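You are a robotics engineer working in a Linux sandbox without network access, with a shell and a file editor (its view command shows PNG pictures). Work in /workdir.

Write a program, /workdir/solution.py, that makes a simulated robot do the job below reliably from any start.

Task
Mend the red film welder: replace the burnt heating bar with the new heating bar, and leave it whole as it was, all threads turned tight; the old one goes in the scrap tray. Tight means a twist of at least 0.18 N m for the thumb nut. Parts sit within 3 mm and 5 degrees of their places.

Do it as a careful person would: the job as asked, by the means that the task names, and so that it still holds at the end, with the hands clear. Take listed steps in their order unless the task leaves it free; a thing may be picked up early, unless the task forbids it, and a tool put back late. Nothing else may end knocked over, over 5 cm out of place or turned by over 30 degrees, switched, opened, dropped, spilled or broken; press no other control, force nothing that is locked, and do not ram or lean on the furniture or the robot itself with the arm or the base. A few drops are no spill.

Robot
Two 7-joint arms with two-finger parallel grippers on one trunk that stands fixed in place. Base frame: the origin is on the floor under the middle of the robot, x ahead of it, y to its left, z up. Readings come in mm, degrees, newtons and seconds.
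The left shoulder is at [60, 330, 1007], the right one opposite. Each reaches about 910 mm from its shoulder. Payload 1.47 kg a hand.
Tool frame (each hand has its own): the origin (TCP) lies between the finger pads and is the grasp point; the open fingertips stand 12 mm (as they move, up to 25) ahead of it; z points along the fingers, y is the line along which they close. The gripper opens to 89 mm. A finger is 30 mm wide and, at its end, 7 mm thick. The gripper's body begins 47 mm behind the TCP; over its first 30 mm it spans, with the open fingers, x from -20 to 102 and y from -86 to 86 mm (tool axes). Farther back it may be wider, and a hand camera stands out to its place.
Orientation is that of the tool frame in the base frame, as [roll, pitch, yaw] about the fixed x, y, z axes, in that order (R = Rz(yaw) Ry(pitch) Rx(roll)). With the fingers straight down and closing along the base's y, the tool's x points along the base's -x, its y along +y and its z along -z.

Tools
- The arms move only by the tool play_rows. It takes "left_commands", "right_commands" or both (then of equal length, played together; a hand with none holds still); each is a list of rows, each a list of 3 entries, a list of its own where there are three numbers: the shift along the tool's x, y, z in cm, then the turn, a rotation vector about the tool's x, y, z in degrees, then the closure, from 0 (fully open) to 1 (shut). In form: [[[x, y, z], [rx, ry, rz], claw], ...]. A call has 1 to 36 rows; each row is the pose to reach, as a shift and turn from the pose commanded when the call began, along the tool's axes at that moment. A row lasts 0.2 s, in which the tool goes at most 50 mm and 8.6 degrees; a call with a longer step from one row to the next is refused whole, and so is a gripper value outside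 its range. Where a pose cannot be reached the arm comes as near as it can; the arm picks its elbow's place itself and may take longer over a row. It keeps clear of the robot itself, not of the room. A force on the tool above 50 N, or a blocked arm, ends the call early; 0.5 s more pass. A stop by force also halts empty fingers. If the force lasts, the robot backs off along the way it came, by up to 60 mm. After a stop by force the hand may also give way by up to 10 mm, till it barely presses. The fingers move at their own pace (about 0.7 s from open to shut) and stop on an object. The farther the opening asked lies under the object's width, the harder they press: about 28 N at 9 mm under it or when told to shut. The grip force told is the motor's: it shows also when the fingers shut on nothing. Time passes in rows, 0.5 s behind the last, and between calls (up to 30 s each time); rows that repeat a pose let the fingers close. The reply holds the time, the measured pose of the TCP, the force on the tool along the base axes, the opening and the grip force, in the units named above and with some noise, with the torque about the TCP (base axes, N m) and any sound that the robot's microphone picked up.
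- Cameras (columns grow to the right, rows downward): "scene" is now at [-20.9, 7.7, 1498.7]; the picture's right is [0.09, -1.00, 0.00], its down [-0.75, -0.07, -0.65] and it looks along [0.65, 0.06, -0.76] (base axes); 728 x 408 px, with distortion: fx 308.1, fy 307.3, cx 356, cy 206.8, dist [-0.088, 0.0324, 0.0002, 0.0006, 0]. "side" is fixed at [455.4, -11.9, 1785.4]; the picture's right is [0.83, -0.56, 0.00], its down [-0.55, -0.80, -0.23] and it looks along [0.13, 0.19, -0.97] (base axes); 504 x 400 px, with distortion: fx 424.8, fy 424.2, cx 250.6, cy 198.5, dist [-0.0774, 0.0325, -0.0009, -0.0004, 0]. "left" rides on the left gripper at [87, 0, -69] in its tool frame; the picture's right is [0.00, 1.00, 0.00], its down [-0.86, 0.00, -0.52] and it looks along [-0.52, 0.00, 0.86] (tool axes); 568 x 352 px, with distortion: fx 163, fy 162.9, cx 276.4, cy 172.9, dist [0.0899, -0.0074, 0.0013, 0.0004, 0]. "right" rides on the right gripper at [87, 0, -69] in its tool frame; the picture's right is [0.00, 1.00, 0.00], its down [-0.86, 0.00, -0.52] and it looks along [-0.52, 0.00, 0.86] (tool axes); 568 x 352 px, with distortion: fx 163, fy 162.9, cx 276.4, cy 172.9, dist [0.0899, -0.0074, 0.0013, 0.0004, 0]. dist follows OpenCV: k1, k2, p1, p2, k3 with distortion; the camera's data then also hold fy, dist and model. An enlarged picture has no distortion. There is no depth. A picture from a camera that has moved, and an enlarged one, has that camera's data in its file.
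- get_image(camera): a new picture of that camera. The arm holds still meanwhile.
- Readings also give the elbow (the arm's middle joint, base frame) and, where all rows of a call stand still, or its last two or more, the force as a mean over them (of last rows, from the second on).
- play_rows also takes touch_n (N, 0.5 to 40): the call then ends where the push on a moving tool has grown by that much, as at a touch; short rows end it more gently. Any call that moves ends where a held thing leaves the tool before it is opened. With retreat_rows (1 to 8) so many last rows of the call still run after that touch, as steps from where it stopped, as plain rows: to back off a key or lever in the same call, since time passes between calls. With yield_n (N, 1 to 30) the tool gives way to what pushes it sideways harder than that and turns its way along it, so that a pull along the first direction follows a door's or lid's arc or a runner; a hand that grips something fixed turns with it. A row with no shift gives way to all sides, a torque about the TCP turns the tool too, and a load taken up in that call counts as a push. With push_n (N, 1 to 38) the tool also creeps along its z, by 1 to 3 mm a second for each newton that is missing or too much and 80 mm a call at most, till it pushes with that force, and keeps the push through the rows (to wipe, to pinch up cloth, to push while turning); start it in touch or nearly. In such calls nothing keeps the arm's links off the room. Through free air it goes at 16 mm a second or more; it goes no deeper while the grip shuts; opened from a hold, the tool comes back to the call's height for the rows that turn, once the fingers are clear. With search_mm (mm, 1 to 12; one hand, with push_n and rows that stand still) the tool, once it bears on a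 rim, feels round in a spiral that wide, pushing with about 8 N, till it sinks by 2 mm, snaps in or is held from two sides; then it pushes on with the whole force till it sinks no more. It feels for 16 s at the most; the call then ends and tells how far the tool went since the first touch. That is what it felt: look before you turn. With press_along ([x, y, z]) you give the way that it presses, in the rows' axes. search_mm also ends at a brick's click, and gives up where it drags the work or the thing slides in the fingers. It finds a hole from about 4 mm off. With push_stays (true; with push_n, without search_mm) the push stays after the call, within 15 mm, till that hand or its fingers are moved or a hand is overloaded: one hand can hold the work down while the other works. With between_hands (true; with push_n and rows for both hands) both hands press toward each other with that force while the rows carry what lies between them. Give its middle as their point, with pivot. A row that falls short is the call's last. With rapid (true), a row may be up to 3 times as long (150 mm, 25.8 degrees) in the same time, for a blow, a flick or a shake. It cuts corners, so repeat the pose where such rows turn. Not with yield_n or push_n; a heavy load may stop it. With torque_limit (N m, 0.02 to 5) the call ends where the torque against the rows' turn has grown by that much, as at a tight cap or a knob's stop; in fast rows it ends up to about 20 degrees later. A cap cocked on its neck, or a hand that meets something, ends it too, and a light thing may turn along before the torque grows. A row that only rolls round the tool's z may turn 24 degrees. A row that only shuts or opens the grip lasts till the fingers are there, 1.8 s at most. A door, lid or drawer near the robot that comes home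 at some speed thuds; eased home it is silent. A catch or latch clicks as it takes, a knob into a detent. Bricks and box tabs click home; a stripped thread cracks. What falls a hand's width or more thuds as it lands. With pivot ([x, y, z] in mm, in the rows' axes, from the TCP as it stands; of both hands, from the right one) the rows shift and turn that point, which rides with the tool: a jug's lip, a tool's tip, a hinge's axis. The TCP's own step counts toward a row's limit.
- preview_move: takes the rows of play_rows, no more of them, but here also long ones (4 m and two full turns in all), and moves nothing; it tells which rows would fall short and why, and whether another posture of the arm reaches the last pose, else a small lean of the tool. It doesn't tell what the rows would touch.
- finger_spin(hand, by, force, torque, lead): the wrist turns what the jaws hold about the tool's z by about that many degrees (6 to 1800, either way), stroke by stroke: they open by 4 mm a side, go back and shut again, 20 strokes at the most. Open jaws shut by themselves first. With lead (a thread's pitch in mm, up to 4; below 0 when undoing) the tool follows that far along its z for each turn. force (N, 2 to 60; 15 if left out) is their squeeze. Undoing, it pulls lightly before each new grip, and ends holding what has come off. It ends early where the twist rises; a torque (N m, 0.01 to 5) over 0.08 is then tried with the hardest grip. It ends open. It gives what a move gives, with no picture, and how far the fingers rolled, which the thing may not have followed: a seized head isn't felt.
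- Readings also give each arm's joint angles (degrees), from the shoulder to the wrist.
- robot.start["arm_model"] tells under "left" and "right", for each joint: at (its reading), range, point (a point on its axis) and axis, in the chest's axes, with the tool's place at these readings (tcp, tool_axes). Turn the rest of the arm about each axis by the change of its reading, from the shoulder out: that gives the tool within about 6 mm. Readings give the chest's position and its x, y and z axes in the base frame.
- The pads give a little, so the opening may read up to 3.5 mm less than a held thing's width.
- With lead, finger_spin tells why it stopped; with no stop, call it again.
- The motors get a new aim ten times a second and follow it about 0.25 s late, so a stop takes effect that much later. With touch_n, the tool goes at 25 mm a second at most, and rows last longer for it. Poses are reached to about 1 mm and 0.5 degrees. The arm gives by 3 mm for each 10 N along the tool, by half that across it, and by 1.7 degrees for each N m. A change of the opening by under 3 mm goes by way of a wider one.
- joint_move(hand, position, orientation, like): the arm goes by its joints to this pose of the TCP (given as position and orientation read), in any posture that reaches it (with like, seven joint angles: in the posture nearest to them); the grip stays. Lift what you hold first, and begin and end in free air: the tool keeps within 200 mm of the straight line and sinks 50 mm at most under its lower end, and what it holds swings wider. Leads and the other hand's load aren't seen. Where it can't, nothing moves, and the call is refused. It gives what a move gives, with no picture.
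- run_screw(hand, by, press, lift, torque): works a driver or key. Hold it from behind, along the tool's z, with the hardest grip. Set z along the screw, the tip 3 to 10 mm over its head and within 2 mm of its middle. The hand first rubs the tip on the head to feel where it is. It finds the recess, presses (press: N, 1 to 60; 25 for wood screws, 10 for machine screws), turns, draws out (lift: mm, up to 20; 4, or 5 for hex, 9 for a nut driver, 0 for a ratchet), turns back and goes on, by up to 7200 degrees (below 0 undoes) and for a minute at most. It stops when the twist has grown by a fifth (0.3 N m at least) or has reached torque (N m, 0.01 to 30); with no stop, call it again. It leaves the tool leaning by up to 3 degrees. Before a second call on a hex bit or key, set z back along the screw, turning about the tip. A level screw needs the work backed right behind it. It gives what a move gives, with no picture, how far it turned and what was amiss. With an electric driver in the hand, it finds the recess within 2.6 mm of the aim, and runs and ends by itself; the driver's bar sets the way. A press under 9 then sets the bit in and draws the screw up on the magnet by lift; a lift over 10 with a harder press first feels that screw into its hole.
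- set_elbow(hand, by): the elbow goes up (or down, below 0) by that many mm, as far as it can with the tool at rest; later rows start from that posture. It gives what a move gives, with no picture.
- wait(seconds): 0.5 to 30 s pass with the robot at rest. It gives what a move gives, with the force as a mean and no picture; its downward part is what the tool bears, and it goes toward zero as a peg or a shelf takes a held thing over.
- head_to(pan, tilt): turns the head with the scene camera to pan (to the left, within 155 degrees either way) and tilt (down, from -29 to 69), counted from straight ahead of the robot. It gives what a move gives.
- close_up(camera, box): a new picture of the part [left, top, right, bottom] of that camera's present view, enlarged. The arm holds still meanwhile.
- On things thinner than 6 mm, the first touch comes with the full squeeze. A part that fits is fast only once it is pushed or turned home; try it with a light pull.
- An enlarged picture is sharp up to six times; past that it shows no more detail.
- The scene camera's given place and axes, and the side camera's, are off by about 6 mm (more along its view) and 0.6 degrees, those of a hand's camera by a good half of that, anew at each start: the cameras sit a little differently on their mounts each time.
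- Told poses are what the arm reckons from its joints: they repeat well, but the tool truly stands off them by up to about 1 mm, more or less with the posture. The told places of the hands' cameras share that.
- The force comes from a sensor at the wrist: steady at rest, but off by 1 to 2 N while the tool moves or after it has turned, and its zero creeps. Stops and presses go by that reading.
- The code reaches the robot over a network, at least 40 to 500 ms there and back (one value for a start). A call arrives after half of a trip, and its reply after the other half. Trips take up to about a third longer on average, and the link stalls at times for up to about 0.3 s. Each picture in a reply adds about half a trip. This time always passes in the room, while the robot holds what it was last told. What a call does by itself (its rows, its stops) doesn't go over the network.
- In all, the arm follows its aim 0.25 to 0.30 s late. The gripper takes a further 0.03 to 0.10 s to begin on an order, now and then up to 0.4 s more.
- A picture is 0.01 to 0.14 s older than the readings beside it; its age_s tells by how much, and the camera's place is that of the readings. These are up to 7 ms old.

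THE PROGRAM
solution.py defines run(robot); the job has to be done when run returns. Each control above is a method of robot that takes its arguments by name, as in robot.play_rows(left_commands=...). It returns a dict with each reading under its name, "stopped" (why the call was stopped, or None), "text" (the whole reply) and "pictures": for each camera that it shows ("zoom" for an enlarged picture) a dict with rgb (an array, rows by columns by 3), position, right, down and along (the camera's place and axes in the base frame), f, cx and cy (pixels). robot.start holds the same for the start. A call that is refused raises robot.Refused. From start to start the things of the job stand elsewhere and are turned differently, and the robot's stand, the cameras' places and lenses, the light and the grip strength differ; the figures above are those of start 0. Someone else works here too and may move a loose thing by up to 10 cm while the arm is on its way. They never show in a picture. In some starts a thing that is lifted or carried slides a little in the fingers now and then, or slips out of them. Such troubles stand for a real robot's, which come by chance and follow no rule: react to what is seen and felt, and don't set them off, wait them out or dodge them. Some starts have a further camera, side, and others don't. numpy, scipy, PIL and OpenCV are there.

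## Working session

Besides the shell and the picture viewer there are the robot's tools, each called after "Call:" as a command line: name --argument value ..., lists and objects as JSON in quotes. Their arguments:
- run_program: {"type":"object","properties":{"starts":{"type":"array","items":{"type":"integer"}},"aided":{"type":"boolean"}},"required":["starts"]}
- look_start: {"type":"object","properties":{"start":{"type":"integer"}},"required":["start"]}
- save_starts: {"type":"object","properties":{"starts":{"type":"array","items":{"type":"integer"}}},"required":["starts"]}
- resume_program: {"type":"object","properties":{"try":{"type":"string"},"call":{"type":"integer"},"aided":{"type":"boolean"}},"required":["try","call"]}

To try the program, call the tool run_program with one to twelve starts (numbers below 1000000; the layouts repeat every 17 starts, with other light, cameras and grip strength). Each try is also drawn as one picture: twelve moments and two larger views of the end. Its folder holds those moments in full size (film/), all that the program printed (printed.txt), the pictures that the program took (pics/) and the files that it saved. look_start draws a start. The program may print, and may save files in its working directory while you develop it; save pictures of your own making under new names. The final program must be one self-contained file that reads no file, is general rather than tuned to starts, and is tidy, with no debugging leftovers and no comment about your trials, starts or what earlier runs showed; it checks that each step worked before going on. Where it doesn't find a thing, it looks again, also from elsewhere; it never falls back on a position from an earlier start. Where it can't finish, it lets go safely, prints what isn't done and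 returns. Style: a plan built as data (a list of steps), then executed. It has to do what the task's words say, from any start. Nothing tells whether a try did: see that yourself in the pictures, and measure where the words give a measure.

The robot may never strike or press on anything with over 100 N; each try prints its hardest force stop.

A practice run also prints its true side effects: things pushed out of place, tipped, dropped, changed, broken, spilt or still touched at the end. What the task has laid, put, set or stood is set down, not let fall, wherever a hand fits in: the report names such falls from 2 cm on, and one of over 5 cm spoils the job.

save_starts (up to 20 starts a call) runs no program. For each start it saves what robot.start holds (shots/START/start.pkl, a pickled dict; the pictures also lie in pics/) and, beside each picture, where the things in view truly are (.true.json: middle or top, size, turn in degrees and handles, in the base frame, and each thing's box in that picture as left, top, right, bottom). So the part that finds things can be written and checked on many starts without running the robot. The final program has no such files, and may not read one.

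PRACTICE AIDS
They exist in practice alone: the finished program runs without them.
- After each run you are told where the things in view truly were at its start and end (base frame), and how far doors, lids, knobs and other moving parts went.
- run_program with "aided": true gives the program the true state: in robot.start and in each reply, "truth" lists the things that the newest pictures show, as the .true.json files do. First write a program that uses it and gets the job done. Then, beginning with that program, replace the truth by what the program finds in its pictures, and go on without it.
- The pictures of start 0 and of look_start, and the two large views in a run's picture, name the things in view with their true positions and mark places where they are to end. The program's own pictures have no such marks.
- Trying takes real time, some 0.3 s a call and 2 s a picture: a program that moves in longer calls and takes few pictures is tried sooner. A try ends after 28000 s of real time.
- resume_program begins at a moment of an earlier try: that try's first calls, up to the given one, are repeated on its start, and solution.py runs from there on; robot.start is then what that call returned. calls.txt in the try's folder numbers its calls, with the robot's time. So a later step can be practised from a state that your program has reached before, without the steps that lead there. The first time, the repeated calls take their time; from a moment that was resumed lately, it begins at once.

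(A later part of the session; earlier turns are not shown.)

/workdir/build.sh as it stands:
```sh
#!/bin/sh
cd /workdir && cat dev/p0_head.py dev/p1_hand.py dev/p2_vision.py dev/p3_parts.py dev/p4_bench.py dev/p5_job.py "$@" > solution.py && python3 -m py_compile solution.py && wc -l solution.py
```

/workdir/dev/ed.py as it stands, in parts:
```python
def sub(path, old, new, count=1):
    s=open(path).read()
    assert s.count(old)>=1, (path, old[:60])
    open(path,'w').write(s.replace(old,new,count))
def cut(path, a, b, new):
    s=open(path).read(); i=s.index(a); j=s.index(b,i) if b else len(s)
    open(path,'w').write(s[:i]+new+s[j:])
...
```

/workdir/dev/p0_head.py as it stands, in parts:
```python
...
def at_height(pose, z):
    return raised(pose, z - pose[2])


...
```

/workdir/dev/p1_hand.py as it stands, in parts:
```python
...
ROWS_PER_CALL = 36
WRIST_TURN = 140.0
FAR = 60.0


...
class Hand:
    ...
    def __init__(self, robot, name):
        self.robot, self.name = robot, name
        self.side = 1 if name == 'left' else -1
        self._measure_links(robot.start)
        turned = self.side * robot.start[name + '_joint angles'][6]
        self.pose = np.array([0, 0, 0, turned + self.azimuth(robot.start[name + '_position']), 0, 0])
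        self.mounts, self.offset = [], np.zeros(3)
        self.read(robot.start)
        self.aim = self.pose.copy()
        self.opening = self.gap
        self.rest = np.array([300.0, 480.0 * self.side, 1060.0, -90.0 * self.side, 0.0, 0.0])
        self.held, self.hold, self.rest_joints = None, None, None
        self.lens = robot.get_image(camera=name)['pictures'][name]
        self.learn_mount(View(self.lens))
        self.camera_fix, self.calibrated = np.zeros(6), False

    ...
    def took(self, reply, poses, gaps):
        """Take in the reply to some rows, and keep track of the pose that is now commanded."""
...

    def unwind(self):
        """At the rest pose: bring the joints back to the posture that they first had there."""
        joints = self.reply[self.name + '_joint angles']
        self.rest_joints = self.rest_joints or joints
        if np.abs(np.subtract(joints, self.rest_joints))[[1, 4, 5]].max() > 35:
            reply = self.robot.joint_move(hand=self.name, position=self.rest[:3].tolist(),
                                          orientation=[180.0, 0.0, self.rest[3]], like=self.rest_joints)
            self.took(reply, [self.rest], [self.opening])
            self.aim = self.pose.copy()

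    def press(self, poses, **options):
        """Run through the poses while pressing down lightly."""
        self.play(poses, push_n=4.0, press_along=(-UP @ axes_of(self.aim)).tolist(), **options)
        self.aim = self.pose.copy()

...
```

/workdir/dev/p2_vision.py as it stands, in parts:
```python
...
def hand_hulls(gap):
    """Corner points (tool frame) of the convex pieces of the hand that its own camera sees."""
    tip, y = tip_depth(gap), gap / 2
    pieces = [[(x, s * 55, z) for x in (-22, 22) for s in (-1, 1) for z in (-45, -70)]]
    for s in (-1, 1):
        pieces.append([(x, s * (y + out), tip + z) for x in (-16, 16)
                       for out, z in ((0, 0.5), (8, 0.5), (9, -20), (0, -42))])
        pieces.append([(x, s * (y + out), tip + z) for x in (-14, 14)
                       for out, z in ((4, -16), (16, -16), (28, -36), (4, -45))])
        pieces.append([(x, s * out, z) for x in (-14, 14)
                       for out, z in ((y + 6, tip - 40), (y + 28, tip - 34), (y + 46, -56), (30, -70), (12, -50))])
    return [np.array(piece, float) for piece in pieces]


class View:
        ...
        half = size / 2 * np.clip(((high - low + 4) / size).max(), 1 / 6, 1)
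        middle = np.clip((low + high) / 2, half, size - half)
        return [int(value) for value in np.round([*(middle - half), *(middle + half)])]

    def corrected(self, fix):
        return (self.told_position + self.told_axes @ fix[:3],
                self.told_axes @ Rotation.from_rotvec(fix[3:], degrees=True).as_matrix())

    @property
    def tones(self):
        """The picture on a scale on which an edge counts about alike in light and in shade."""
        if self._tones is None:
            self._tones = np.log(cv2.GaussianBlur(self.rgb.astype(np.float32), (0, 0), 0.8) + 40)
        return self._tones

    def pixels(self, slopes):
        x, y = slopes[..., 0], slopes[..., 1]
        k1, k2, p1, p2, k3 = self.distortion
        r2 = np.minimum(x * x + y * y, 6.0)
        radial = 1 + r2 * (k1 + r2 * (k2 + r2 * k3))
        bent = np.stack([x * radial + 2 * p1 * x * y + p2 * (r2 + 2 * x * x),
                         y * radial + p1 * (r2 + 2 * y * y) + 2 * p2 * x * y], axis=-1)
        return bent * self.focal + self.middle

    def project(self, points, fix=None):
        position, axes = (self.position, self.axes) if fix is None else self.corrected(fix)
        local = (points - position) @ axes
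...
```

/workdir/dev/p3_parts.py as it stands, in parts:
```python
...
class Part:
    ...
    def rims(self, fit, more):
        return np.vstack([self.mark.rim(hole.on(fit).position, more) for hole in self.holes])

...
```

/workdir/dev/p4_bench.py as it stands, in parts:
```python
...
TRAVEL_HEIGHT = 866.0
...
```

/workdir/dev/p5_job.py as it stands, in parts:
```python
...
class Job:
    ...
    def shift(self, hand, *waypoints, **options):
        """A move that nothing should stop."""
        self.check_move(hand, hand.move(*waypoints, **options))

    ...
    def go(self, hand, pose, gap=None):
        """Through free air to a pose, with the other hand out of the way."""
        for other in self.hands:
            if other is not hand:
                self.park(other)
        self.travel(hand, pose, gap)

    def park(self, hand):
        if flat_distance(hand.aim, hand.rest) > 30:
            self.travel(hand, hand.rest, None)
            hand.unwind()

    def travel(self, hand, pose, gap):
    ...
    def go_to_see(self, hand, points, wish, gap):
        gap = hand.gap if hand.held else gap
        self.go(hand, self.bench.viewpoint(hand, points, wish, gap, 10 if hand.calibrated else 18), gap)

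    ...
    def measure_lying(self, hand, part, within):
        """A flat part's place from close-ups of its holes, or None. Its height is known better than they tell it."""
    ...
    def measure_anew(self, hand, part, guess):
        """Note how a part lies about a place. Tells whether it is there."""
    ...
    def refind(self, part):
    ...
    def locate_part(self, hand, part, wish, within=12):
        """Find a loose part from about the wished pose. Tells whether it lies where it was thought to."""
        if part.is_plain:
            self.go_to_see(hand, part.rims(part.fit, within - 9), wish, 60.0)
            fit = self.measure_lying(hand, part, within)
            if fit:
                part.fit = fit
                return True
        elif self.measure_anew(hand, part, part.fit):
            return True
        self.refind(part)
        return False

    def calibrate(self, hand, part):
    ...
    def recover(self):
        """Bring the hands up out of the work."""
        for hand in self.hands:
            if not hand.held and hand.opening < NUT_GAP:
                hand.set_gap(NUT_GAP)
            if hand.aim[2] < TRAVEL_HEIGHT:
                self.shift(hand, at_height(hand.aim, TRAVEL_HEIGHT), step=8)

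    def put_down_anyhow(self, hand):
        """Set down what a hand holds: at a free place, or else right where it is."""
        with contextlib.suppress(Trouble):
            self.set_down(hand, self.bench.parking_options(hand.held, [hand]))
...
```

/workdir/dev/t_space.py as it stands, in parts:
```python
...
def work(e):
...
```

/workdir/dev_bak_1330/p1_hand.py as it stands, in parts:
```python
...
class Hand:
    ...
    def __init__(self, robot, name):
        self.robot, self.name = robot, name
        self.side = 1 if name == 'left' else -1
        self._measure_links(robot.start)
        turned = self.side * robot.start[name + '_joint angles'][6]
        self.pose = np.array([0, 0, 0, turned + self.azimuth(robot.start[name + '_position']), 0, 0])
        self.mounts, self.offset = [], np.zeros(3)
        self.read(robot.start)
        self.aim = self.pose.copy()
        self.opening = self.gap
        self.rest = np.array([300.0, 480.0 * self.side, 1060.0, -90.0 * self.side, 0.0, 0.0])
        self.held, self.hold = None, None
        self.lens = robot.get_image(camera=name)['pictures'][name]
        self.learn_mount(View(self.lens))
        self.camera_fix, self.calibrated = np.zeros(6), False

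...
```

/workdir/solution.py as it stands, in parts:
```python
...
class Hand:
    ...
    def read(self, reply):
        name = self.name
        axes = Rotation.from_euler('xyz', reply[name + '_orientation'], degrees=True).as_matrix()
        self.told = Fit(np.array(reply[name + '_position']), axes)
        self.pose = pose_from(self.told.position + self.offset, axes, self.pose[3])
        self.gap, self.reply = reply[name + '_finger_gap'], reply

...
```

```bash
cd /workdir; cat slips.sh; ./slips.sh 035_start98 035_start106 035_start109 | cut -c1-200; awk '/STEP 9/{on=1} on' runs/035_start98/trace.txt | sed 's/  */ /g; s/ F \[.*\] T \[[^]]*\]//; s/ t0.0 s0.00\/0.00//g; s/ J \[.*//' | grep -v "find \[\|sightings\|camera\|sight_welder\|search_part\|measure_in_space\|measure_lying\|measure_anew\|place_for" | cut -c1-170 | head -130
```

```text
#!/bin/sh
cd /workdir; for r in "$@"; do python3 - $r <<'X'
import sys,re
L=open(f'runs/{sys.argv[1]}/trace.txt').read().split('\n')
for i,l in enumerate(L):
    if 'left the tool' in l:
        j=max(k for k in range(i) if '> lift' in L[k]); name=re.search(r'lift \[\w+, ([^,]*)',L[j])[1]
        p0=[re.search(r'(\[[^\]]*\]) \[',x)[1] for x in L[j-4:j] if re.search(r' c\d+ ',x)][-1:]
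        key='nut' if 'nut' in name else name
        tr=[x.split('truth')[1] for x in L[i+1:i+12] if 'truth' in x and key in x][:2]
        print(sys.argv[1],name,'lift at',L[j].split()[0],p0,'| stop',l.split()[0],re.search(r'n\d+',l)[0],re.search(r'(\[[^\]]*\]) \[',l)[1],re.search(r'row \d+',l)[0],'|',tr)
X
done
035_start98 bar cover lift at 301.9 ['[733.3, 186.2, 817.7]'] | stop 304.2 n8 [732.3, 186.9, 841.0] row 8 | []
035_start98 burnt heating bar lift at 364.1 ['[732.5, 185.9, 810.6]'] | stop 366.8 n8 [733.0, 186.4, 840.6] row 8 | []
035_start98 thumb nut at the hinge lift at 554.4 ['[557.4, 9.8, 767.4]'] | stop 560.6 n14 [673.5, 164.3, 874.7] row 10 | []
035_start98 outer thumb nut lift at 778.5 ['[693.9, 569.4, 767.4]'] | stop 788.2 n19 [631.1, 426.6, 870.4] row 9 | []
035_start98 outer thumb nut lift at 829.0 ['[675.8, 475.3, 771.0]'] | stop 875.2 n27 [640.0, 19.7, 870.1] row 22 | []
035_start98 outer thumb nut lift at 914.4 ['[588.2, 90.2, 770.4]'] | stop 922.8 n14 [555.6, 202.5, 878.9] row 6 | []
035_start106 thumb nut at the hinge lift at 242.5 ['[685.9, -60.9, 833.7]'] | stop 245.1 n8 [685.8, -60.5, 865.5] row 8 | []
035_start106 burnt heating bar lift at 345.2 ['[709.5, -152.4, 809.7]'] | stop 349.7 n7 [709.4, -153.0, 847.9] row 1 | []
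035_start109 burnt heating bar lift at 415.1 ['[720.1, 96.7, 810.3]'] | stop 422.4 n14 [615.8, 188.7, 866.8] row 8 | []
 763.9 STEP 9 call 334
 763.9 > screw_on [outer thumb nut]
 763.9 > fit_on_studs [outer thumb nut]
 763.9 > fetch [outer thumb nut, .]
 763.9 < plan_fetch [outer thumb nut, [left, right], [[Fit([723.08 91.94 820. ] y-96.0), 0.00], [Fit([723.08 91.94 820. ] y84.0), 150.00]]] -> Carry(29 left hold Fit([-0.
 763.9 > pick [left, outer thumb nut, Fit([-0. 0. 12.8] y15.0 t180.0 s0.00/0.00)]
 763.9 > locate_part [left, outer thumb nut, [694.19 570.74 806.8 15.4 0. 0. ]]
 772.5 c335 l n9 [695.6, 570.8, 808.1] [-179.9, 0.1, 15.5] g59.5/0
 772.5 < locate_part -> True cpu 1.1
 772.5 > take [left, outer thumb nut, [693.21 570.37 766.8 15.8 -0. 0. ], 44]
 774.4 c337 l n2 [694.4, 570.2, 807.4] [-179.8, 0.2, 15.4] g43.7/0
 777.1 c338 l n9 {'touch_n': 6.0} [694.0, 569.5, 767.8] [-179.9, -0.3, 15.9] g43.7/0
 778.5 c339 l n2 [693.9, 569.4, 767.4] [-179.8, -0.3, 15.9] g26.8/28
 778.5 > lift [left, outer thumb nut, Fit([-0. 0. 12.8] y15.0 t180.0 s0.00/0.00)]
 781.0 c340 l n8 [693.6, 569.8, 799.2] [-179.8, -0.3, 15.9] g26.8/28
 782.2 c341 l n1 [694.0, 569.8, 806.7] [-179.8, -0.3, 15.9] g26.8/28
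 782.2 < pick -> True cpu 1.1
 782.2 < fetch -> left cpu 1.2
 782.2 > locate_welder [left, [outer thumb nut], [723.08 91.94 855.8 -21.01 0. 0. ]]
 788.2 c342 l n19 [631.1, 426.6, 870.4] [-179.5, -21.3, 4.5] g0.0/23 STOP stopped in row 9 (left hand): the held thing left the tool; the comman
 788.2 ! locate_welder the outer thumb nut slipped out of the fingers
 788.2 ! fit_on_studs the outer thumb nut slipped out of the fingers
 788.2 ! screw_on the outer thumb nut slipped out of the fingers
 788.2 > recover []
 789.9 c343 l n2 [632.5, 427.7, 871.9] [-179.4, -21.3, 4.5] g36.9/0
 789.9 STEP 9 call 343
 789.9 > screw_on [outer thumb nut]
 789.9 > fit_on_studs [outer thumb nut]
 791.3 c344 l n3 [599.5, 441.5, 967.3] [-179.9, -0.1, 9.7] g88.4/0
 794.6 c346 l n5 [539.2, 267.5, 861.5] [-179.8, 0.3, -0.3] g88.4/0
 796.5 c348 l n3 [474.2, 327.7, 861.3] [-179.9, 0.0, -0.4] g88.4/0
 798.5 c350 l n3 [540.2, 387.0, 861.3] [-179.9, 0.0, -0.4] g88.4/0
 798.5 #64 search_pose none s0.00/ cpu 4.1
 804.7 c352 l n4 [648.9, 426.5, 884.6] [-179.9, 0.2, 33.1] g88.4/0
 806.7 c354 l n3 [596.1, 455.1, 884.5] [179.9, -0.2, 13.3] g88.4/0
 808.6 c356 l n3 [645.3, 529.1, 884.8] [179.9, -0.1, 13.4] g88.4/0
 808.6 #65 search_pose Fit([675.74 475.27 739.8 ] y146.3 t178.0 s0.85/0.71) cpu 4.3
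 808.6 FOUND outer thumb nut bench [675.3 475.4 747. ] y-34 t0 INV true None
 808.6 > turn_over [outer thumb nut]
 808.6 < plan_handover [outer thumb nut, [left, right]] -> Handover(290 left [556.3 115.37 880. 0. -45. -90. ]) 
 808.6 > pick [left, outer thumb nut, Fit([-0. 0. 16.4] y15.0 t180.0 s0.00/0.00)]
 808.6 > locate_part [left, outer thumb nut, [675.27 475.4 810.4 11.32 0. 0. ]]
 815.0 c358 l n3 [645.7, 426.5, 859.3] [-179.8, -0.2, 32.9] g88.4/0
 817.0 c360 l n3 [592.6, 455.3, 859.9] [179.9, -0.2, 13.2] g88.4/0
 819.0 c362 l n3 [642.7, 528.4, 859.4] [-180.0, -0.1, 13.4] g88.4/0
 819.0 #66 search_pose Fit([675.51 475.55 740.02] y-33.3 t179.7 s0.86/0.71) cpu 4.0
 819.0 < locate_part -> True cpu 4.1
 819.0 > take [left, outer thumb nut, [675.46 475.59 770.4 11.73 -0. 0. ], 44]
 824.9 c364 l n3 [676.1, 475.4, 811.0] [-180.0, 0.4, 11.8] g44.5/0
 827.5 c365 l n9 {'touch_n': 6.0} [675.8, 475.6, 770.8] [180.0, -0.1, 11.8] g44.5/0
 829.0 c366 l n2 [675.8, 475.3, 771.0] [180.0, -0.1, 11.8] g26.8/28
 829.0 > lift [left, outer thumb nut, Fit([-0. 0. 16.4] y15.0 t180.0 s0.00/0.00)]
 831.4 c367 l n8 [676.3, 475.1, 803.4] [180.0, -0.1, 11.8] g26.8/28
 832.5 c368 l n1 [676.0, 475.3, 811.2] [180.0, -0.1, 11.8] g26.8/28
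 832.5 < pick -> True cpu 4.1
 832.5 > pass_on [outer thumb nut, Handover(290 left [556.3 115.37 880. 0. -45. -90. ])]
 837.8 c369 l n12 [556.7, 234.9, 880.8] [-179.9, 0.1, -0.1] g26.8/28
 841.5 c370 l n14 [557.4, 115.1, 881.0] [90.2, 44.8, 0.3] g26.8/28
 844.3 c371 r n10 [555.7, -55.3, 880.6] [-179.9, 0.1, 0.0] g43.2/0
 846.7 c372 r n8 [556.5, 14.8, 880.1] [-89.6, -45.3, -0.1] g43.2/0
 846.7 > feel_face [right, [556.94 64.67 880.31 0.02 45.2 90.2 ], 4.60]
 848.5 c373 r n2 [556.6, 49.7, 880.8] [-89.6, -45.2, 0.1] g0.0/22
 853.0 c374 r n22 {'touch_n': 3.0} [557.1, 61.8, 880.1] [-89.6, -45.2, 0.2] g0.0/21 STOP stopped in row 18 (right hand): the force on the tool changed by as mu
 854.1 c375 r n1 [557.2, 58.3, 880.4] [-89.6, -45.2, 0.2] g0.0/22
 854.1 < feel_face -> [556.93 65.83 880.31 0.02 45.2 90.2 ] 
 855.7 c376 r n2 [556.9, 57.1, 880.6] [-89.5, -45.2, -0.2] g43.9/0
 857.0 c377 r n2 {'touch_n': 5.0} [556.2, 65.9, 880.4] [-90.0, -45.0, -0.1] g43.9/0
 858.6 c378 r n2 [557.0, 65.4, 880.2] [-90.0, -45.0, -0.2] g27.3/27
 858.6 > part_hands []
 860.0 c379 l n2 [557.7, 117.1, 880.6] [90.2, 44.7, 0.1] g43.2/0
 861.9 c380 l n5 [558.1, 167.3, 880.9] [90.3, 44.7, 0.4] g43.2/0
 864.3 c381 l n8 [557.4, 236.8, 881.2] [-179.9, -0.1, 0.1] g43.2/0
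 866.8 c382 l n8 [299.2, 479.3, 1059.8] [-179.8, -0.1, -89.6] g43.2/0
 866.8 > lay_between_hands [outer thumb nut]
 866.8 > fetch [outer thumb nut, .]
 866.8 < fetch -> right 
 866.8 > set_down [right, options]
 875.2 c383 r n27 [640.0, 19.7, 870.1] [-172.2, -17.5, 90.6] g0.0/22 STOP stopped in row 22 (right hand): the held thing left the tool; the comm heard: thud
 875.2 ! set_down the outer thumb nut slipped out of the fingers
 875.2 ! lay_between_hands the outer thumb nut slipped out of the fingers
 875.2 ! turn_over the outer thumb nut slipped out of the fingers
 875.2 ! fit_on_studs the outer thumb nut slipped out of the fingers
 875.2 ! screw_on the outer thumb nut slipped out of the fingers
 875.2 > recover []
 876.8 c384 r n2 [641.9, 17.1, 869.5] [-172.2, -17.4, 90.3] g36.9/0
 876.8 STEP 9 call 384
 876.8 > screw_on [outer thumb nut]
 876.8 > fit_on_studs [outer thumb nut]
 880.0 c385 r n11 [298.4, -479.7, 1060.7] [179.9, 0.0, 89.6] g36.9/0
 883.0 c386 l n10 [607.3, 42.4, 965.7] [179.9, -0.1, -27.6] g88.9/0
 885.8 c388 l n3 [564.2, 27.4, 909.2] [179.8, 0.0, -25.3] g88.9/0
 888.6 c390 l n3 [530.0, 109.8, 909.1] [179.9, 0.1, -25.0] g88.9/0
 890.5 c392 l n3 [615.5, 136.0, 909.5] [-179.8, 0.0, -25.0] g88.9/0
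 890.5 #70 search_pose Fit([587.52 90.67 739.05] y68.5 t180.0 s0.89/0.74) cpu 4.4
 890.5 FOUND outer thumb nut bench [587.5 90.7 747. ] y68 t0 INV true None
 890.5 > turn_over [outer thumb nut]
 890.5 < plan_handover [outer thumb nut, [left, right]] -> Handover(271 left [556.3 115.37 880. 0. -45. -90. ]) 
 890.5 > pick [left, outer thumb nut, Fit([-0. 0. 16.4] y15.0 t180.0 s0.00/0.00)]
 890.5 > locate_part [left, outer thumb nut, [587.53 90.67 810.4 -36.53 0. 0. ]]
 897.2 c394 l n3 [545.2, 43.7, 859.6] [180.0, 0.0, -24.5] g88.9/0
 899.1 c396 l n3 [510.1, 125.3, 859.8] [180.0, 0.0, -24.4] g88.9/0
 901.1 c398 l n3 [595.0, 153.0, 860.0] [180.0, 0.0, -24.5] g88.9/0
 901.1 #71 search_pose Fit([587.6 90.43 739.58] y68.7 t179.7 s0.86/0.73) cpu 4.0
 901.1 < locate_part -> True cpu 4.2
 901.1 > take [left, outer thumb nut, [587.63 90.48 770.4 -36.25 -0. 0. ], 44]
 907.9 c400 l n3 [588.9, 91.1, 811.7] [-179.8, -0.1, -36.0] g44.5/0
 910.5 c401 l n9 {'touch_n': 6.0} [587.9, 91.3, 770.3] [-179.8, -0.1, -36.0] g44.5/0
 911.7 c402 l n2 [587.7, 91.1, 770.5] [-179.8, -0.1, -36.1] g44.5/0
 913.0 c403 l n2 [588.2, 90.2, 770.4] [179.8, 0.2, -36.6] g44.5/0
 914.4 c404 l n2 [588.2, 90.2, 770.4] [179.8, 0.2, -36.6] g27.3/28
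 914.4 > lift [left, outer thumb nut, Fit([-0. 0. 16.4] y15.0 t180.0 s0.00/0.00)]
 916.8 c405 l n8 [587.9, 90.5, 802.7] [179.8, 0.2, -36.6] g27.3/28
 917.9 c406 l n1 [587.7, 90.3, 810.8] [179.8, 0.2, -36.6] g27.3/28
 917.9 < pick -> True cpu 4.2
 917.9 > pass_on [outer thumb nut, Handover(271 left [556.3 115.37 880. 0. -45. -90. ])]
 920.9 c407 l n7 [556.7, 234.1, 881.0] [-180.0, 0.3, 0.1] g27.3/28
 922.8 c408 l n14 [555.6, 202.5, 878.9] [155.2, 12.9, 0.2] g0.0/22 STOP stopped in row 6 (left hand): the held thing left the tool; the comman heard: thud
 922.8 ! pass_on the outer thumb nut slipped out of the fingers
 922.8 > part_hands []
 922.8 ! turn_over the outer thumb nut slipped out of the fingers
 922.8 ! fit_on_studs the outer thumb nut slipped out of the fingers
 922.8 ! screw_on the outer thumb nut slipped out of the fingers
 922.8 > recover []
 924.4 c409 l n2 [556.1, 200.9, 881.2] [155.1, 12.7, 0.0] g36.9/0 heard: thud, thud, thud
 924.4 STEP 9 call 409
 924.4 > screw_on [outer thumb nut]
 924.4 > fit_on_studs [outer thumb nut]
 926.1 c410 l n4 [518.8, 203.5, 968.0] [180.0, -0.4, -15.4] g88.9/0
 928.9 c412 l n3 [561.5, 264.1, 885.6] [-179.8, -0.1, -0.9] g88.9/0
 931.0 c414 l n3 [496.4, 324.4, 885.0] [179.9, 0.1, -0.5] g88.9/0
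```

```bash
cd /workdir; ./py <<'E'
from dev.ed import *
sub(V,"pieces = [[(x, s * 55, z) for x in (-22, 22) for s in (-1, 1) for z in (-45, -70)]]",
      "pieces = [[(x, across, z) for x in (-22, 22) for across in (-55, -25, 0, 25, 55) for z in (-45, -70)]]")
sub(H,"WRIST_TURN = 140.0\n","WRIST_TURN = 140.0\nELBOW_UP_AT_REST = [-5.0, -42.0, -18.0, 135.0, -12.0, 85.0, -108.0]\n")
sub(H,"self.held, self.hold, self.rest_joints = None, None, None","self.held, self.hold = None, None")
cut(H,"    def unwind(self):","    def press(self",'''    def unwind(self):
        """At the rest pose: put the elbow up. An arm that sets out with it askew winds round its shoulder."""
        if abs(self.joints[0] - ELBOW_UP_AT_REST[0]) > 24:
            reply = self.robot.joint_move(hand=self.name, position=self.rest[:3].tolist(),
                                          orientation=[180.0, 0.0, self.rest[3]], like=ELBOW_UP_AT_REST)
            self.took(reply, [self.rest], [self.opening])
            self.aim = self.pose.copy()

''')
sub(H,'''    @property
    def load(self):''','''    @property
    def joints(self):
        return self.reply[self.name + '_joint angles']

    @property
    def is_wound(self):
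        """Whether the arm reaches out with its shoulder turned about: the elbow is then low and on the inside."""
        return abs(self.joints[0]) > 90 and self.joints[1] < -35

    @property
    def load(self):''')
sub(J,'''                self.park(other)
        self.travel(hand, pose, gap)
''','''                self.park(other)
        self.travel(hand, pose, gap)
        if hand.is_wound:
            self.park(hand)
            self.travel(hand, pose, gap)
''')
sub(J,'''        if part.is_plain:
            self.go_to_see(hand, part.rims(part.fit, within - 9), wish, 60.0)
            fit = self.measure_lying(hand, part, within)
            if fit:
                part.fit = fit
                return True
        elif self.measure_anew(hand, part, part.fit):
            return True
        self.refind(part)
        return False
''','''        thought, inverted = part.fit, part.inverted
        if part.is_plain:
            self.go_to_see(hand, part.rims(thought, within - 9), wish, 60.0)
            fit = self.measure_lying(hand, part, within)
            if fit:
                part.fit = fit
                return True
        elif self.measure_anew(hand, part, thought):
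            return True
        self.refind(part)
        return part.is_plain and part.inverted == inverted and np.linalg.norm(part.fit.position - thought.position) < 3
''')
sub(J,'''        """Bring the hands up out of the work."""''','''        """Bring the hands up out of the work, and the empty ones to rest."""''')
sub(J,'''                self.shift(hand, at_height(hand.aim, TRAVEL_HEIGHT), step=8)
''','''                self.shift(hand, at_height(hand.aim, TRAVEL_HEIGHT), step=8)
        for hand in self.hands:
            if not hand.held and self.bench.welder:
                self.park(hand)
''')
E
grep -n "rest_joints" dev/*.py; grep -n "joint_move\|joint angles" -A3 dev/mock.py | head -30; cat dev/ed.py; python3 -m dev.t_tight 035 2>&1 | cut -c1-200 | head -40
```

```text
dev/p9_debug.py:158:    for h in self.hands: vars(h).setdefault('rest_joints', [6, -44, -25, 134, -17, 87, -102]); h.robot = robot; h.lens['rgb'] = np.zeros((352, 568, 3), np.uint8)
26:              h+'_joint angles':[0.]*6+[d*(p[3]-bearing(p[:3]-[60,330*d,0]))]})
27-        return r
28-    def pic(s,c):
29-        p=dict(s.start['pictures'][c]);s.t+=0.4
def sub(path, old, new, count=1):
    s=open(path).read()
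    assert s.count(old)>=1, (path, old[:60])
    open(path,'w').write(s.replace(old,new,count))
def cut(path, a, b, new):
    s=open(path).read(); i=s.index(a); j=s.index(b,i) if b else len(s)
    open(path,'w').write(s[:i]+new+s[j:])
G='dev/p0_head.py'; H='dev/p1_hand.py'; V='dev/p2_vision.py'; P='dev/p3_parts.py'; B='dev/p4_bench.py'; J='dev/p5_job.py'; D='dev/p9_debug.py'
035_10 I0 .28/8 .34/5 .23/3 .36/1 .29/-1
035_10 O8 .26/8 .33/5 .33/2 .27/-2
035_10 I0 .27/8 .43/6 .46/4 .27/1 .33/1
035_10 O14 .26/8 .35/6 .31/3 .35/0
035_10 I0 .31/8 .34/6 .37/2 .26/1
035_10 O0 .27/8 .34/5 .29/2 .30/1
035_10 I0 .25/8 .36/6 .36/2 .22/1
035_10 O26 .30/5 .37/2 .22/1
035_10 I0 .25/8 .30/6 .38/4 .27/1 .31/1
035_10 O0 .31/8 .40/5 .27/-0 .30/3
035_10 I0 .26/7 .37/5 .34/3 .28/0 .32/1
035_10 O0 .09/8 .27/6 .34/3 .31/1
035_10 I0 .26/8 .38/6 .37/1 .29/1
035_10 O0 .27/7 .43/5 .32/0 .34/1
035_10 I0 .27/7 .42/6 .29/2 .30/0
035_10 O20 .33/8 .25/-1 .28/0
035_98 I0 .18/9 .28/7 .46/5 .28/1 .28/1
035_99 I0 .23/7 .39/5 .33/1 .27/0
035_99 O0 .38/6 .43/5 .34/2 .28/0
```

```bash
cd /workdir; sed -i "s/vars(h).setdefault('rest_joints', \[6, -44, -25, 134, -17, 87, -102\]); //" dev/p9_debug.py; export OMP_NUM_THREADS=1; cat mocks.sh; ./mocks.sh 1 3 2>&1 | cut -c1-200 | tail; head -c 900 runs/035_start103/calls.txt; ls runs/035_start103; ./build.sh; awk 'length>120' solution.py | head
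```

```text
#!/bin/bash
cd /workdir; rm -f /tmp/map_*.png; A=();B=();i=0; for x in "$@"; do if ((i++%2)); then A+=($x); else B+=($x); fi; done
timeout 560 python3 -m dev.mock "${A[@]}" > /tmp/m1.txt 2>&1 & timeout 560 python3 -m dev.mock "${B[@]}" > /tmp/m2.txt 2>&1; wait
cat /tmp/m1.txt /tmp/m2.txt | cut -c1-150 | uniq | grep -v "^Not done" | sed ':a;N;$!ba;s/mended.\n/mended./g;s/\n   carried/ carried/g' | head -70
python3 -c "
from dev.util import *
sheet([np.array(Image.open(f)) for f in sorted(glob.glob('/tmp/map_*.png'))],4,w=470)"
===== 3 The welder is mended.   t=970 cpu 31 relays 2 cal 2 [('l', 0, 210), ('l', 20, 140)] carried 3308 mm, off board {}
===== 1 The welder is mended.   t=778 cpu 42 relays 0 cal 2 [('l', 0, 210), ('r', 0, 270)] carried 3578 mm, off board {}
1 0.1 s get_image
2 0.2 s get_image
3 2.3 s play_rows
4 4.7 s play_rows
5 4.8 s get_image
6 5.8 s close_up
7 6.8 s get_image
8 6.9 s close_up
9 10.8 s close_up
10 11.9 s close_up
11 16.0 s play_rows
12 16.1 s get_image
13 16.6 s close_up
14 16.9 s close_up
15 19.4 s play_rows
16 19.5 s close_up
17 21.5 s play_rows
18 21.6 s close_up
19 23.6 s play_rows
20 23.7 s close_up
21 25.3 s play_rows
22 25.4 s close_up
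23 27.4 s play_rows
24 27.5 s close_up
25 30.2 s play_rows
26 30.3 s close_up
27 30.6 s close_up
28 53.5 s play_rows
29 57.0 s play_rows
30 57.0 s get_image
31 57.5 s close_up
32 57.8 s close_up
33 60.4 s play_rows
34 60.5 s close_up
35 63.3 s play_rows
36 63.4 s close_up
37 65.3 s play_rows
38 65.4 s close_up
39 67.1 s play_rows
40 67.2 s close_up
41 69.3 s play_rows
42 69.4 s close_up
43 69.7 s close_up
44 71.7 s play_rows
45 71.8 s close_up
46 72.2 s close_up
47 73.7 s play_rows
calls.txt
film
film.png
log.pkl
pics
printed.txt
solution.py
states.pkl
trace.txt
2561 solution.py
```

```bash
cd /workdir; cat dev/p0_head.py | head -60; python3 - <<'E'
import ast,re,collections
src=open('/workdir/solution.py').read()
t=ast.parse(src)
words=collections.Counter(re.findall(r'[A-Za-z_]\w*',src))
names=set()
for n in ast.walk(t):
    if isinstance(n,(ast.FunctionDef,ast.ClassDef)): names.add(n.name)
    if isinstance(n,ast.Name) and isinstance(n.ctx,ast.Store): names.add(n.id)
    if isinstance(n,ast.Attribute) and isinstance(n.ctx,ast.Store): names.add(n.attr)
    if isinstance(n,ast.alias): names.add((n.asname or n.name).split('.')[0])
print('used once:',[x for x in names if words[x]<2])
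for f in ast.walk(t):
    if isinstance(f,ast.FunctionDef):
        loads={n.id for n in ast.walk(f) if isinstance(n,ast.Name) and isinstance(n.ctx,ast.Load)}
        stores={n.id for n in ast.walk(f) if isinstance(n,ast.Name) and isinstance(n.ctx,ast.Store)}|{a.arg for a in f.args.args}
        u=stores-loads-{'_','self'}
        if u: print(f.name,u)
E
grep -n -i "trial\|debug\|earlier\|start [0-9]\|pickle\|open(" solution.py | head
```

```text
"""Mend the film welder: take off nuts and cover, swap the heating bar, put everything back.

Units are mm, degrees and newtons, in the robot's base frame. A tool pose is the array
[x, y, z, heading, lean, roll]: at lean = roll = 0 the fingers point straight down and the hand's
camera stands out toward the heading. Lean turns the tool about the line along which it closes.
"""
import contextlib
import itertools
import math
from dataclasses import dataclass, replace

import cv2
import numpy as np
from scipy import ndimage, optimize, sparse
from scipy.sparse import csgraph
from scipy.spatial.transform import Rotation

UP = np.array([0.0, 0.0, 1.0])
FLAT = np.array([1.0, 1.0, 0.0])


class Trouble(Exception):
    """A step did not work out."""


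class NoView(Trouble):
    """A hand cannot bring its camera to where it would see a thing."""


# ---------------------------------------------------------------- geometry

def unit(angle):
    return np.array([math.cos(math.radians(angle)), math.sin(math.radians(angle)), 0.0])


def bearing(vector):
    return math.degrees(math.atan2(vector[1], vector[0]))


def wrap(angle, period=360.0):
    return (angle + period / 2) % period - period / 2


def flat_distance(a, b):
    return math.hypot(a[0] - b[0], a[1] - b[1])


def yaw_matrix(angle):
    return np.column_stack([unit(angle), unit(angle + 90), UP])


def axes_of(poses):
    """The tool's axes (as columns) at one pose or at many."""
    angles = np.asarray(poses)[..., 3:6]
    return Rotation.from_euler('ZYX', angles * [1, -1, 1] + [0, 0, 180], degrees=True).as_matrix()


def pose_from(position, axes, near_heading):
    """The pose for a position and axes, or the poses for many."""
    heading, lean, roll = Rotation.from_matrix(axes).as_euler('ZYX', degrees=True).T
used once: ['__add__']
shown {'eye'}
edges {'eye'}
```

```bash
cd /workdir; cat runs/02[4-9]*/printed.txt runs/03[15]*/printed.txt | grep -v "^t=\|mended\|^Not done" | sed 's/^[^:]*: //; s/thumb nut at the hinge\|outer thumb nut/NUT/; s/stopped in row [0-9]*//' | cut -c1-110 | sort | uniq -c | sort -rn | head -30; sed -n 1,200p dev/p4_bench.py
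```

```text
     29 the NUT slipped out of the fingers
     15 the burnt heating bar could not be picked up
     15 the bar cover slipped out of the fingers
     13 the burnt heating bar slipped out of the fingers
     11 the scrap tray is not to be seen
     10 the burnt heating bar is not to be seen
      7 the new heating bar slipped out of the fingers
      7 the bar cover is out of reach
      6 the welder is not where it was
      6 the new heating bar is out of reach
      6 the new heating bar could not be picked up
      6 the fingers did not get the bar cover
      6 the NUT is not to be seen
      6 row 1 steps farther than a row can; nothing moved
      5 the fingers met something beside the NUT
      5 the NUT is out of reach
      5 stop
      5 job.give_up(); raise SystemError('stop')
      5  last):
      5     ~~~~~~^^^^^^^^^^^^
      5     ~~~~^^^^^^^^^^^^
      5     if self.attempt(name, action, *parts):
      5     if not job.persist(name, action, *parts):
      5     for i, s in list(enumerate(steps))[RESUME['step'] if RESUME else 0:RESUME.get('stop') if RESUME else None]
      5     action(*arguments)
      5     _run(Spy(robot))
      5        ~~~~~~~~~~~~^^^^^^^^^^^^^^^^^^^^^^
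      5            ~~~~~~~~~~~^^^^^^^^^^^^^^^^^^^^^^
      5                               ^^^^^^^^^^^^^^^^^^^^^^^^^
      5                                                                                                               


# ---------------------------------------------------------------- the bench, and where the hands can work on it

HOVER = 40.0
TRAVEL_HEIGHT = 866.0
NUT_GAP = 37.0
RELAY_COST, RELAY_SPOTS = 30.0, 16
HALF_GRIP, HANDOVER_RUN = 4.6, 50.0
# Which point (x, y) of the shut fingertips touches a part, and how the hand then leans and rolls.
FINGERTIPS = [(0, 0, 0, 0), (-11, 0, 0, 0), (11, 0, 0, 0), (-14, 0, 25, 0), (14, 0, -25, 0),
              (0, 5, 0, 15), (0, -5, 0, -15), (0, 5, 0, 30), (0, -5, 0, -30)]


@dataclass
class Carry:
    """A planned grasp with the place it leads to; in a relay that is a place from which the part is taken anew."""
    cost: float
    hand: Hand = None
    hold: Fit = None
    target: Fit = None
    relay: bool = False


@dataclass
class Handover:
    """The giver brings a part to a pose; the taker grips it from the opposite face."""
    cost: float
    giver: Hand = None
    give: Fit = None
    pose: np.ndarray = None
    taker: Hand = None
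    take: Fit = None


@dataclass
class Nudge:
    """The shut fingers go to a pose and make a shift, by which some parts come to lie anew."""
    hand: Hand
    pose: np.ndarray
    shift: np.ndarray
    outcome: dict


@dataclass
class Strokes:
    """How a nut is turned: by which hand, with what lean, and between which headings."""
    cost: float
    hand: Hand
    lean: float
    low: float
    high: float


class Bench:
    """What is known of the things on the bench."""

    def __init__(self):
        self.board = self.welder = self.tray = self.rails = None
        self.inner_nut = Part('thumb nut at the hinge', (28, 28, 14), NUT_MARK, (1, 0, -1), np.array([-HOLE_X, 0, 814]))
        self.outer_nut = Part('outer thumb nut', (28, 28, 14), NUT_MARK, (1, 0, -1), np.array([HOLE_X, 0, 814]))
        self.cover = Part('bar cover', (224, 26, 8), COVER_MARK, (-1, 0, 1), np.array([0, 0, 800]), 60.0)
        self.old_bar = Part('burnt heating bar', (214, 18, 8), BAR_MARK, (-1, 0, 0), np.array([0, 0, 792]))
        self.new_bar = Part('new heating bar', (214, 18, 8), BAR_MARK, (0, 0, 1), np.array([0, 0, 792]), 82.0, 'lost')
        self.nuts = [self.inner_nut, self.outer_nut]
        self.parts = self.nuts + [self.cover, self.old_bar, self.new_bar]
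        self.kept, self.snags, self.nudges = {}, [], []

    def seat(self, part):
        """Where a part comes to rest on the studs; for a nut that is where the thread begins."""
        return Fit(self.welder.place(part.seat + UP * THREAD_TRAVEL * part.is_nut), self.welder.axes)

    def off_studs(self, part, fit):
        """How far a part's holes are beside their studs."""
        studs = [hole.on(self.seat(part)).position for hole in part.holes]
        return max(min(flat_distance(hole.on(fit).position, stud) for stud in studs) for hole in part.holes)

    def put(self, part, fit):
        """Note where a part lies, now that no hand has it."""
        seat, flat = self.seat(part).position, level(fit.position, fit.yaw, self.floor_under(part, fit) + part.size[2])
        seated = self.off_studs(part, fit) < 3 and part.seat[2] - 3 < fit.position[2] < seat[2] + 3
        if seated and fit.tilt < 12 and not part.inverted:
            part.lies, part.askew = 'welder', False
            part.fit = level(seat, fit.yaw, np.clip(fit.position[2], part.seat[2], seat[2]))
            return
        rise = (part.box.on(fit).corners(0.8) - part.box.on(flat).corners(0.8))[:, 2]
        part.lies, part.askew = 'bench', rise.max() > 2.5 or rise.min() < -4.5
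        part.fit = fit if part.askew else flat

    def floor_at(self, part, places):
        """The height of the highest thing, other than a part itself, that lies under some places."""
        return max(box.top for box in self.solids(part)
                   if box.top < STUD_TOP and box.distance(FLAT * places + UP * box.centre[2]).min() < 5)

    def floor_under(self, part, fit):
        return self.floor_at(part, part.balls(fit)[:, :3])

    def inside_board(self, places):
        return (BOARD.half[:2] - np.abs(self.board.local(places)[..., :2])).min(axis=-1)

    def is_aside(self, part):
        """Whether a part lies flat and free on the board or the rails."""
        if part.lies != 'bench' or part.askew or part.bottom > RAIL_TOP + 2:
            return False
        balls, boxes = part.balls(part.fit), [box for box in self.boxes(part) if box.top > part.bottom + 2]
        room = np.min([box.distance(balls[:, :3]) for box in boxes + [TRAY.on(self.tray)]], axis=0) - balls[:, 3]
        return room.min() > 8 and self.inside_board(balls[:, :3]).min() > 0

    def is_in_tray(self, part):
        corners = part.box.on(part.fit).corners()
        return part.lies == 'bench' and TRAY.on(self.tray).distance(corners).max() < 2

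    def set_welder(self, welder):
        for part in self.parts:
            if part.lies == 'welder':
                part.fit = (part.fit.within(self.welder) if part.fit else Fit(part.seat, np.eye(3))).on(welder)
        self.welder = welder

    def stud_mark(self, nut):
        """What shows on top of a nut's stud, and where in the welder's frame."""
        outward = bearing(nut.seat)
        if nut.lies == 'welder':
            return NUT_MARK, level(nut.seat, outward, nut.fit.position[2])
        on_bar = 'welder' in (self.old_bar.lies, self.new_bar.lies)
        mark = STUD_IN_COVER if self.cover.lies == 'welder' else STUD_IN_BAR if on_bar else STUD_IN_BED
        return mark, level(nut.seat, outward, STUD_TOP)

    def solids(self, *without):
        """All that stands and lies about, but for the studs."""
        boxes = [TABLE, SLAB.on(self.board)]
        boxes += [box.on(self.welder) for box in [WELDER_BASE, WELDER_HINGE] + WELDER_LEVER]
        boxes += [box.on(self.tray) for box in TRAY_SHELL] + [box.on(self.rails) for box in RAILS if self.rails]
        return boxes + [part.box.on(part.fit) for part in self.parts
                        if part not in without and part.lies in ('bench', 'welder')]

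    def boxes(self, *without, stack=True):
        """What the hands must not run into. Snags are places where the fingers have met something unseen."""
        return self.solids(*without) + [box.on(self.welder) for box in STUDS + [STACK_WITH_NUTS] * stack] + self.snags

    def strain(self, hand, part, holds, fits, gap):
        """The poses for the holds with the part at the fits, and a cost for each: endless where it can't be used."""
        poses = hand.poses_for(holds, fits)
        above, high = raised(poses, HOVER), poses.copy()
        high[:, 2] = np.maximum(above[:, 2], TRAVEL_HEIGHT)
        reach = np.minimum(hand.spare_reach(poses), hand.spare_reach(high))
        room, usable = np.zeros(len(poses)), (reach > 4) & (np.abs(poses[:, 4:]).max(axis=1) < 45)
        corners = hand.corners(poses[usable], gap)
        usable[usable] = np.min([box.distance(corners) for box in self.solids(part)], axis=(0, 2)) > -2.5
        under_tips = np.array([[hold.local(UP * TIP)[0], 0, -part.size[2]] for hold in holds])
        tops, uprights = [fit.position[2] for fit in fits], [fit.axes[2] for fit in fits]
        floors = np.round(tops + np.sum(uprights * under_tips, axis=1))
        for floor in set(floors[usable]):
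            these = usable & (floors == floor)
            boxes = [box for box in self.boxes(part, stack=bool(floor < BED_TOP - 6)) if box.top > floor + 2]
            rooms = [hand.clearance(at[these], boxes, gap, NO_LOAD) for at in (poses, above, high)]
            room[these] = np.min(rooms, axis=0)
        cost = np.maximum(0, 20 - reach) + 2 * np.maximum(0, 25 - room) + 0.2 * np.abs(poses[:, 4:]).sum(axis=1)
        cost += 0.03 * np.abs(poses[:, 3] - hand.azimuth(poses))
        return poses, np.where(room > 4, cost, np.inf)

    def choose(self, hand, part, hold, options):
        """The cheapest of some options (fit, cost), as (cost, pose, fit)."""
        if not options:
            return np.inf, None, None
        fits, costs = zip(*[(Fit(fit.position, fit.axes @ turn), cost) for fit, cost in options for turn in part.turns])
        poses, strains = self.strain(hand, part, [hold], fits, part.size[1] + 12)
        best = np.argmin(strains + costs)
        return strains[best] + costs[best], poses[best], fits[best]

    def grasps(self, part, hands, source):
        """The ways to take a part from the source, as carries without a target, the cheapest first."""
        costs, holds = zip(*part.holds(source))
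        fits, grasps = [Fit(source.position, source.axes @ turn) for turn in part.turns], []
        for hand in hands:
            strains = np.min([self.strain(hand, part, holds, [fit], part.size[1] + 12)[1] for fit in fits], axis=0)
            grasps += [Carry(cost + 15 * (not hand.calibrated), hand, hold)
                       for cost, hold in zip(strains + costs, holds) if np.isfinite(cost)]
        return sorted(grasps, key=lambda grasp: grasp.cost)

    def seat_options(self, part):
        """A part goes back with its ends as they lie; turned end for end only where it must."""
        seat = self.seat(part)
        return [(seat, 0.0), (seat.moved([0, 0, 0, 0, 0, 180]), 150.0)]

    def tray_options(self, part):
        """Places in the tray. With the hand rolled, its lower finger meets the floor before the bar does."""
        tops = {roll: TRAY_FLOOR + part.size[2] + 0.36 * abs(roll) for roll in range(-32, 33, 8)}
        return [(part.rolled(level(self.tray.place([x, y, 0]), self.tray.yaw + turn, top), roll),
                 0.5 * abs(x) + 0.5 * abs(y) + abs(roll))
                for turn in (0, 180) for x in (0, -7, 7) for y in (0, -9, 9, -18, 18) for roll, top in tops.items()]

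    def free_options(self, part, hands, count=100):
        """Free places on the board or across the rails that all these hands may reach, the best first."""
        along = self.welder.yaw + wrap(self.board.yaw - self.welder.yaw, 180)
        step = 20 if part.is_nut else 15
        grid = self.board.place([(x, y, BOARD_TOP) for x in range(-420, 421, step) for y in range(-150, 151, step)])
        layers = [(grid, yaw) for yaw in ([along] if part.is_nut else along + np.arange(-90, 90, 15))]
        if self.rails and not part.is_nut:
            grid = self.rails.place([(x, y, RAIL_TOP) for x in range(-70, 71, 10) for y in range(-40, 41, 10)])
            layers.append((grid, along + wrap(self.rails.yaw + 90 - along, 180)))
```

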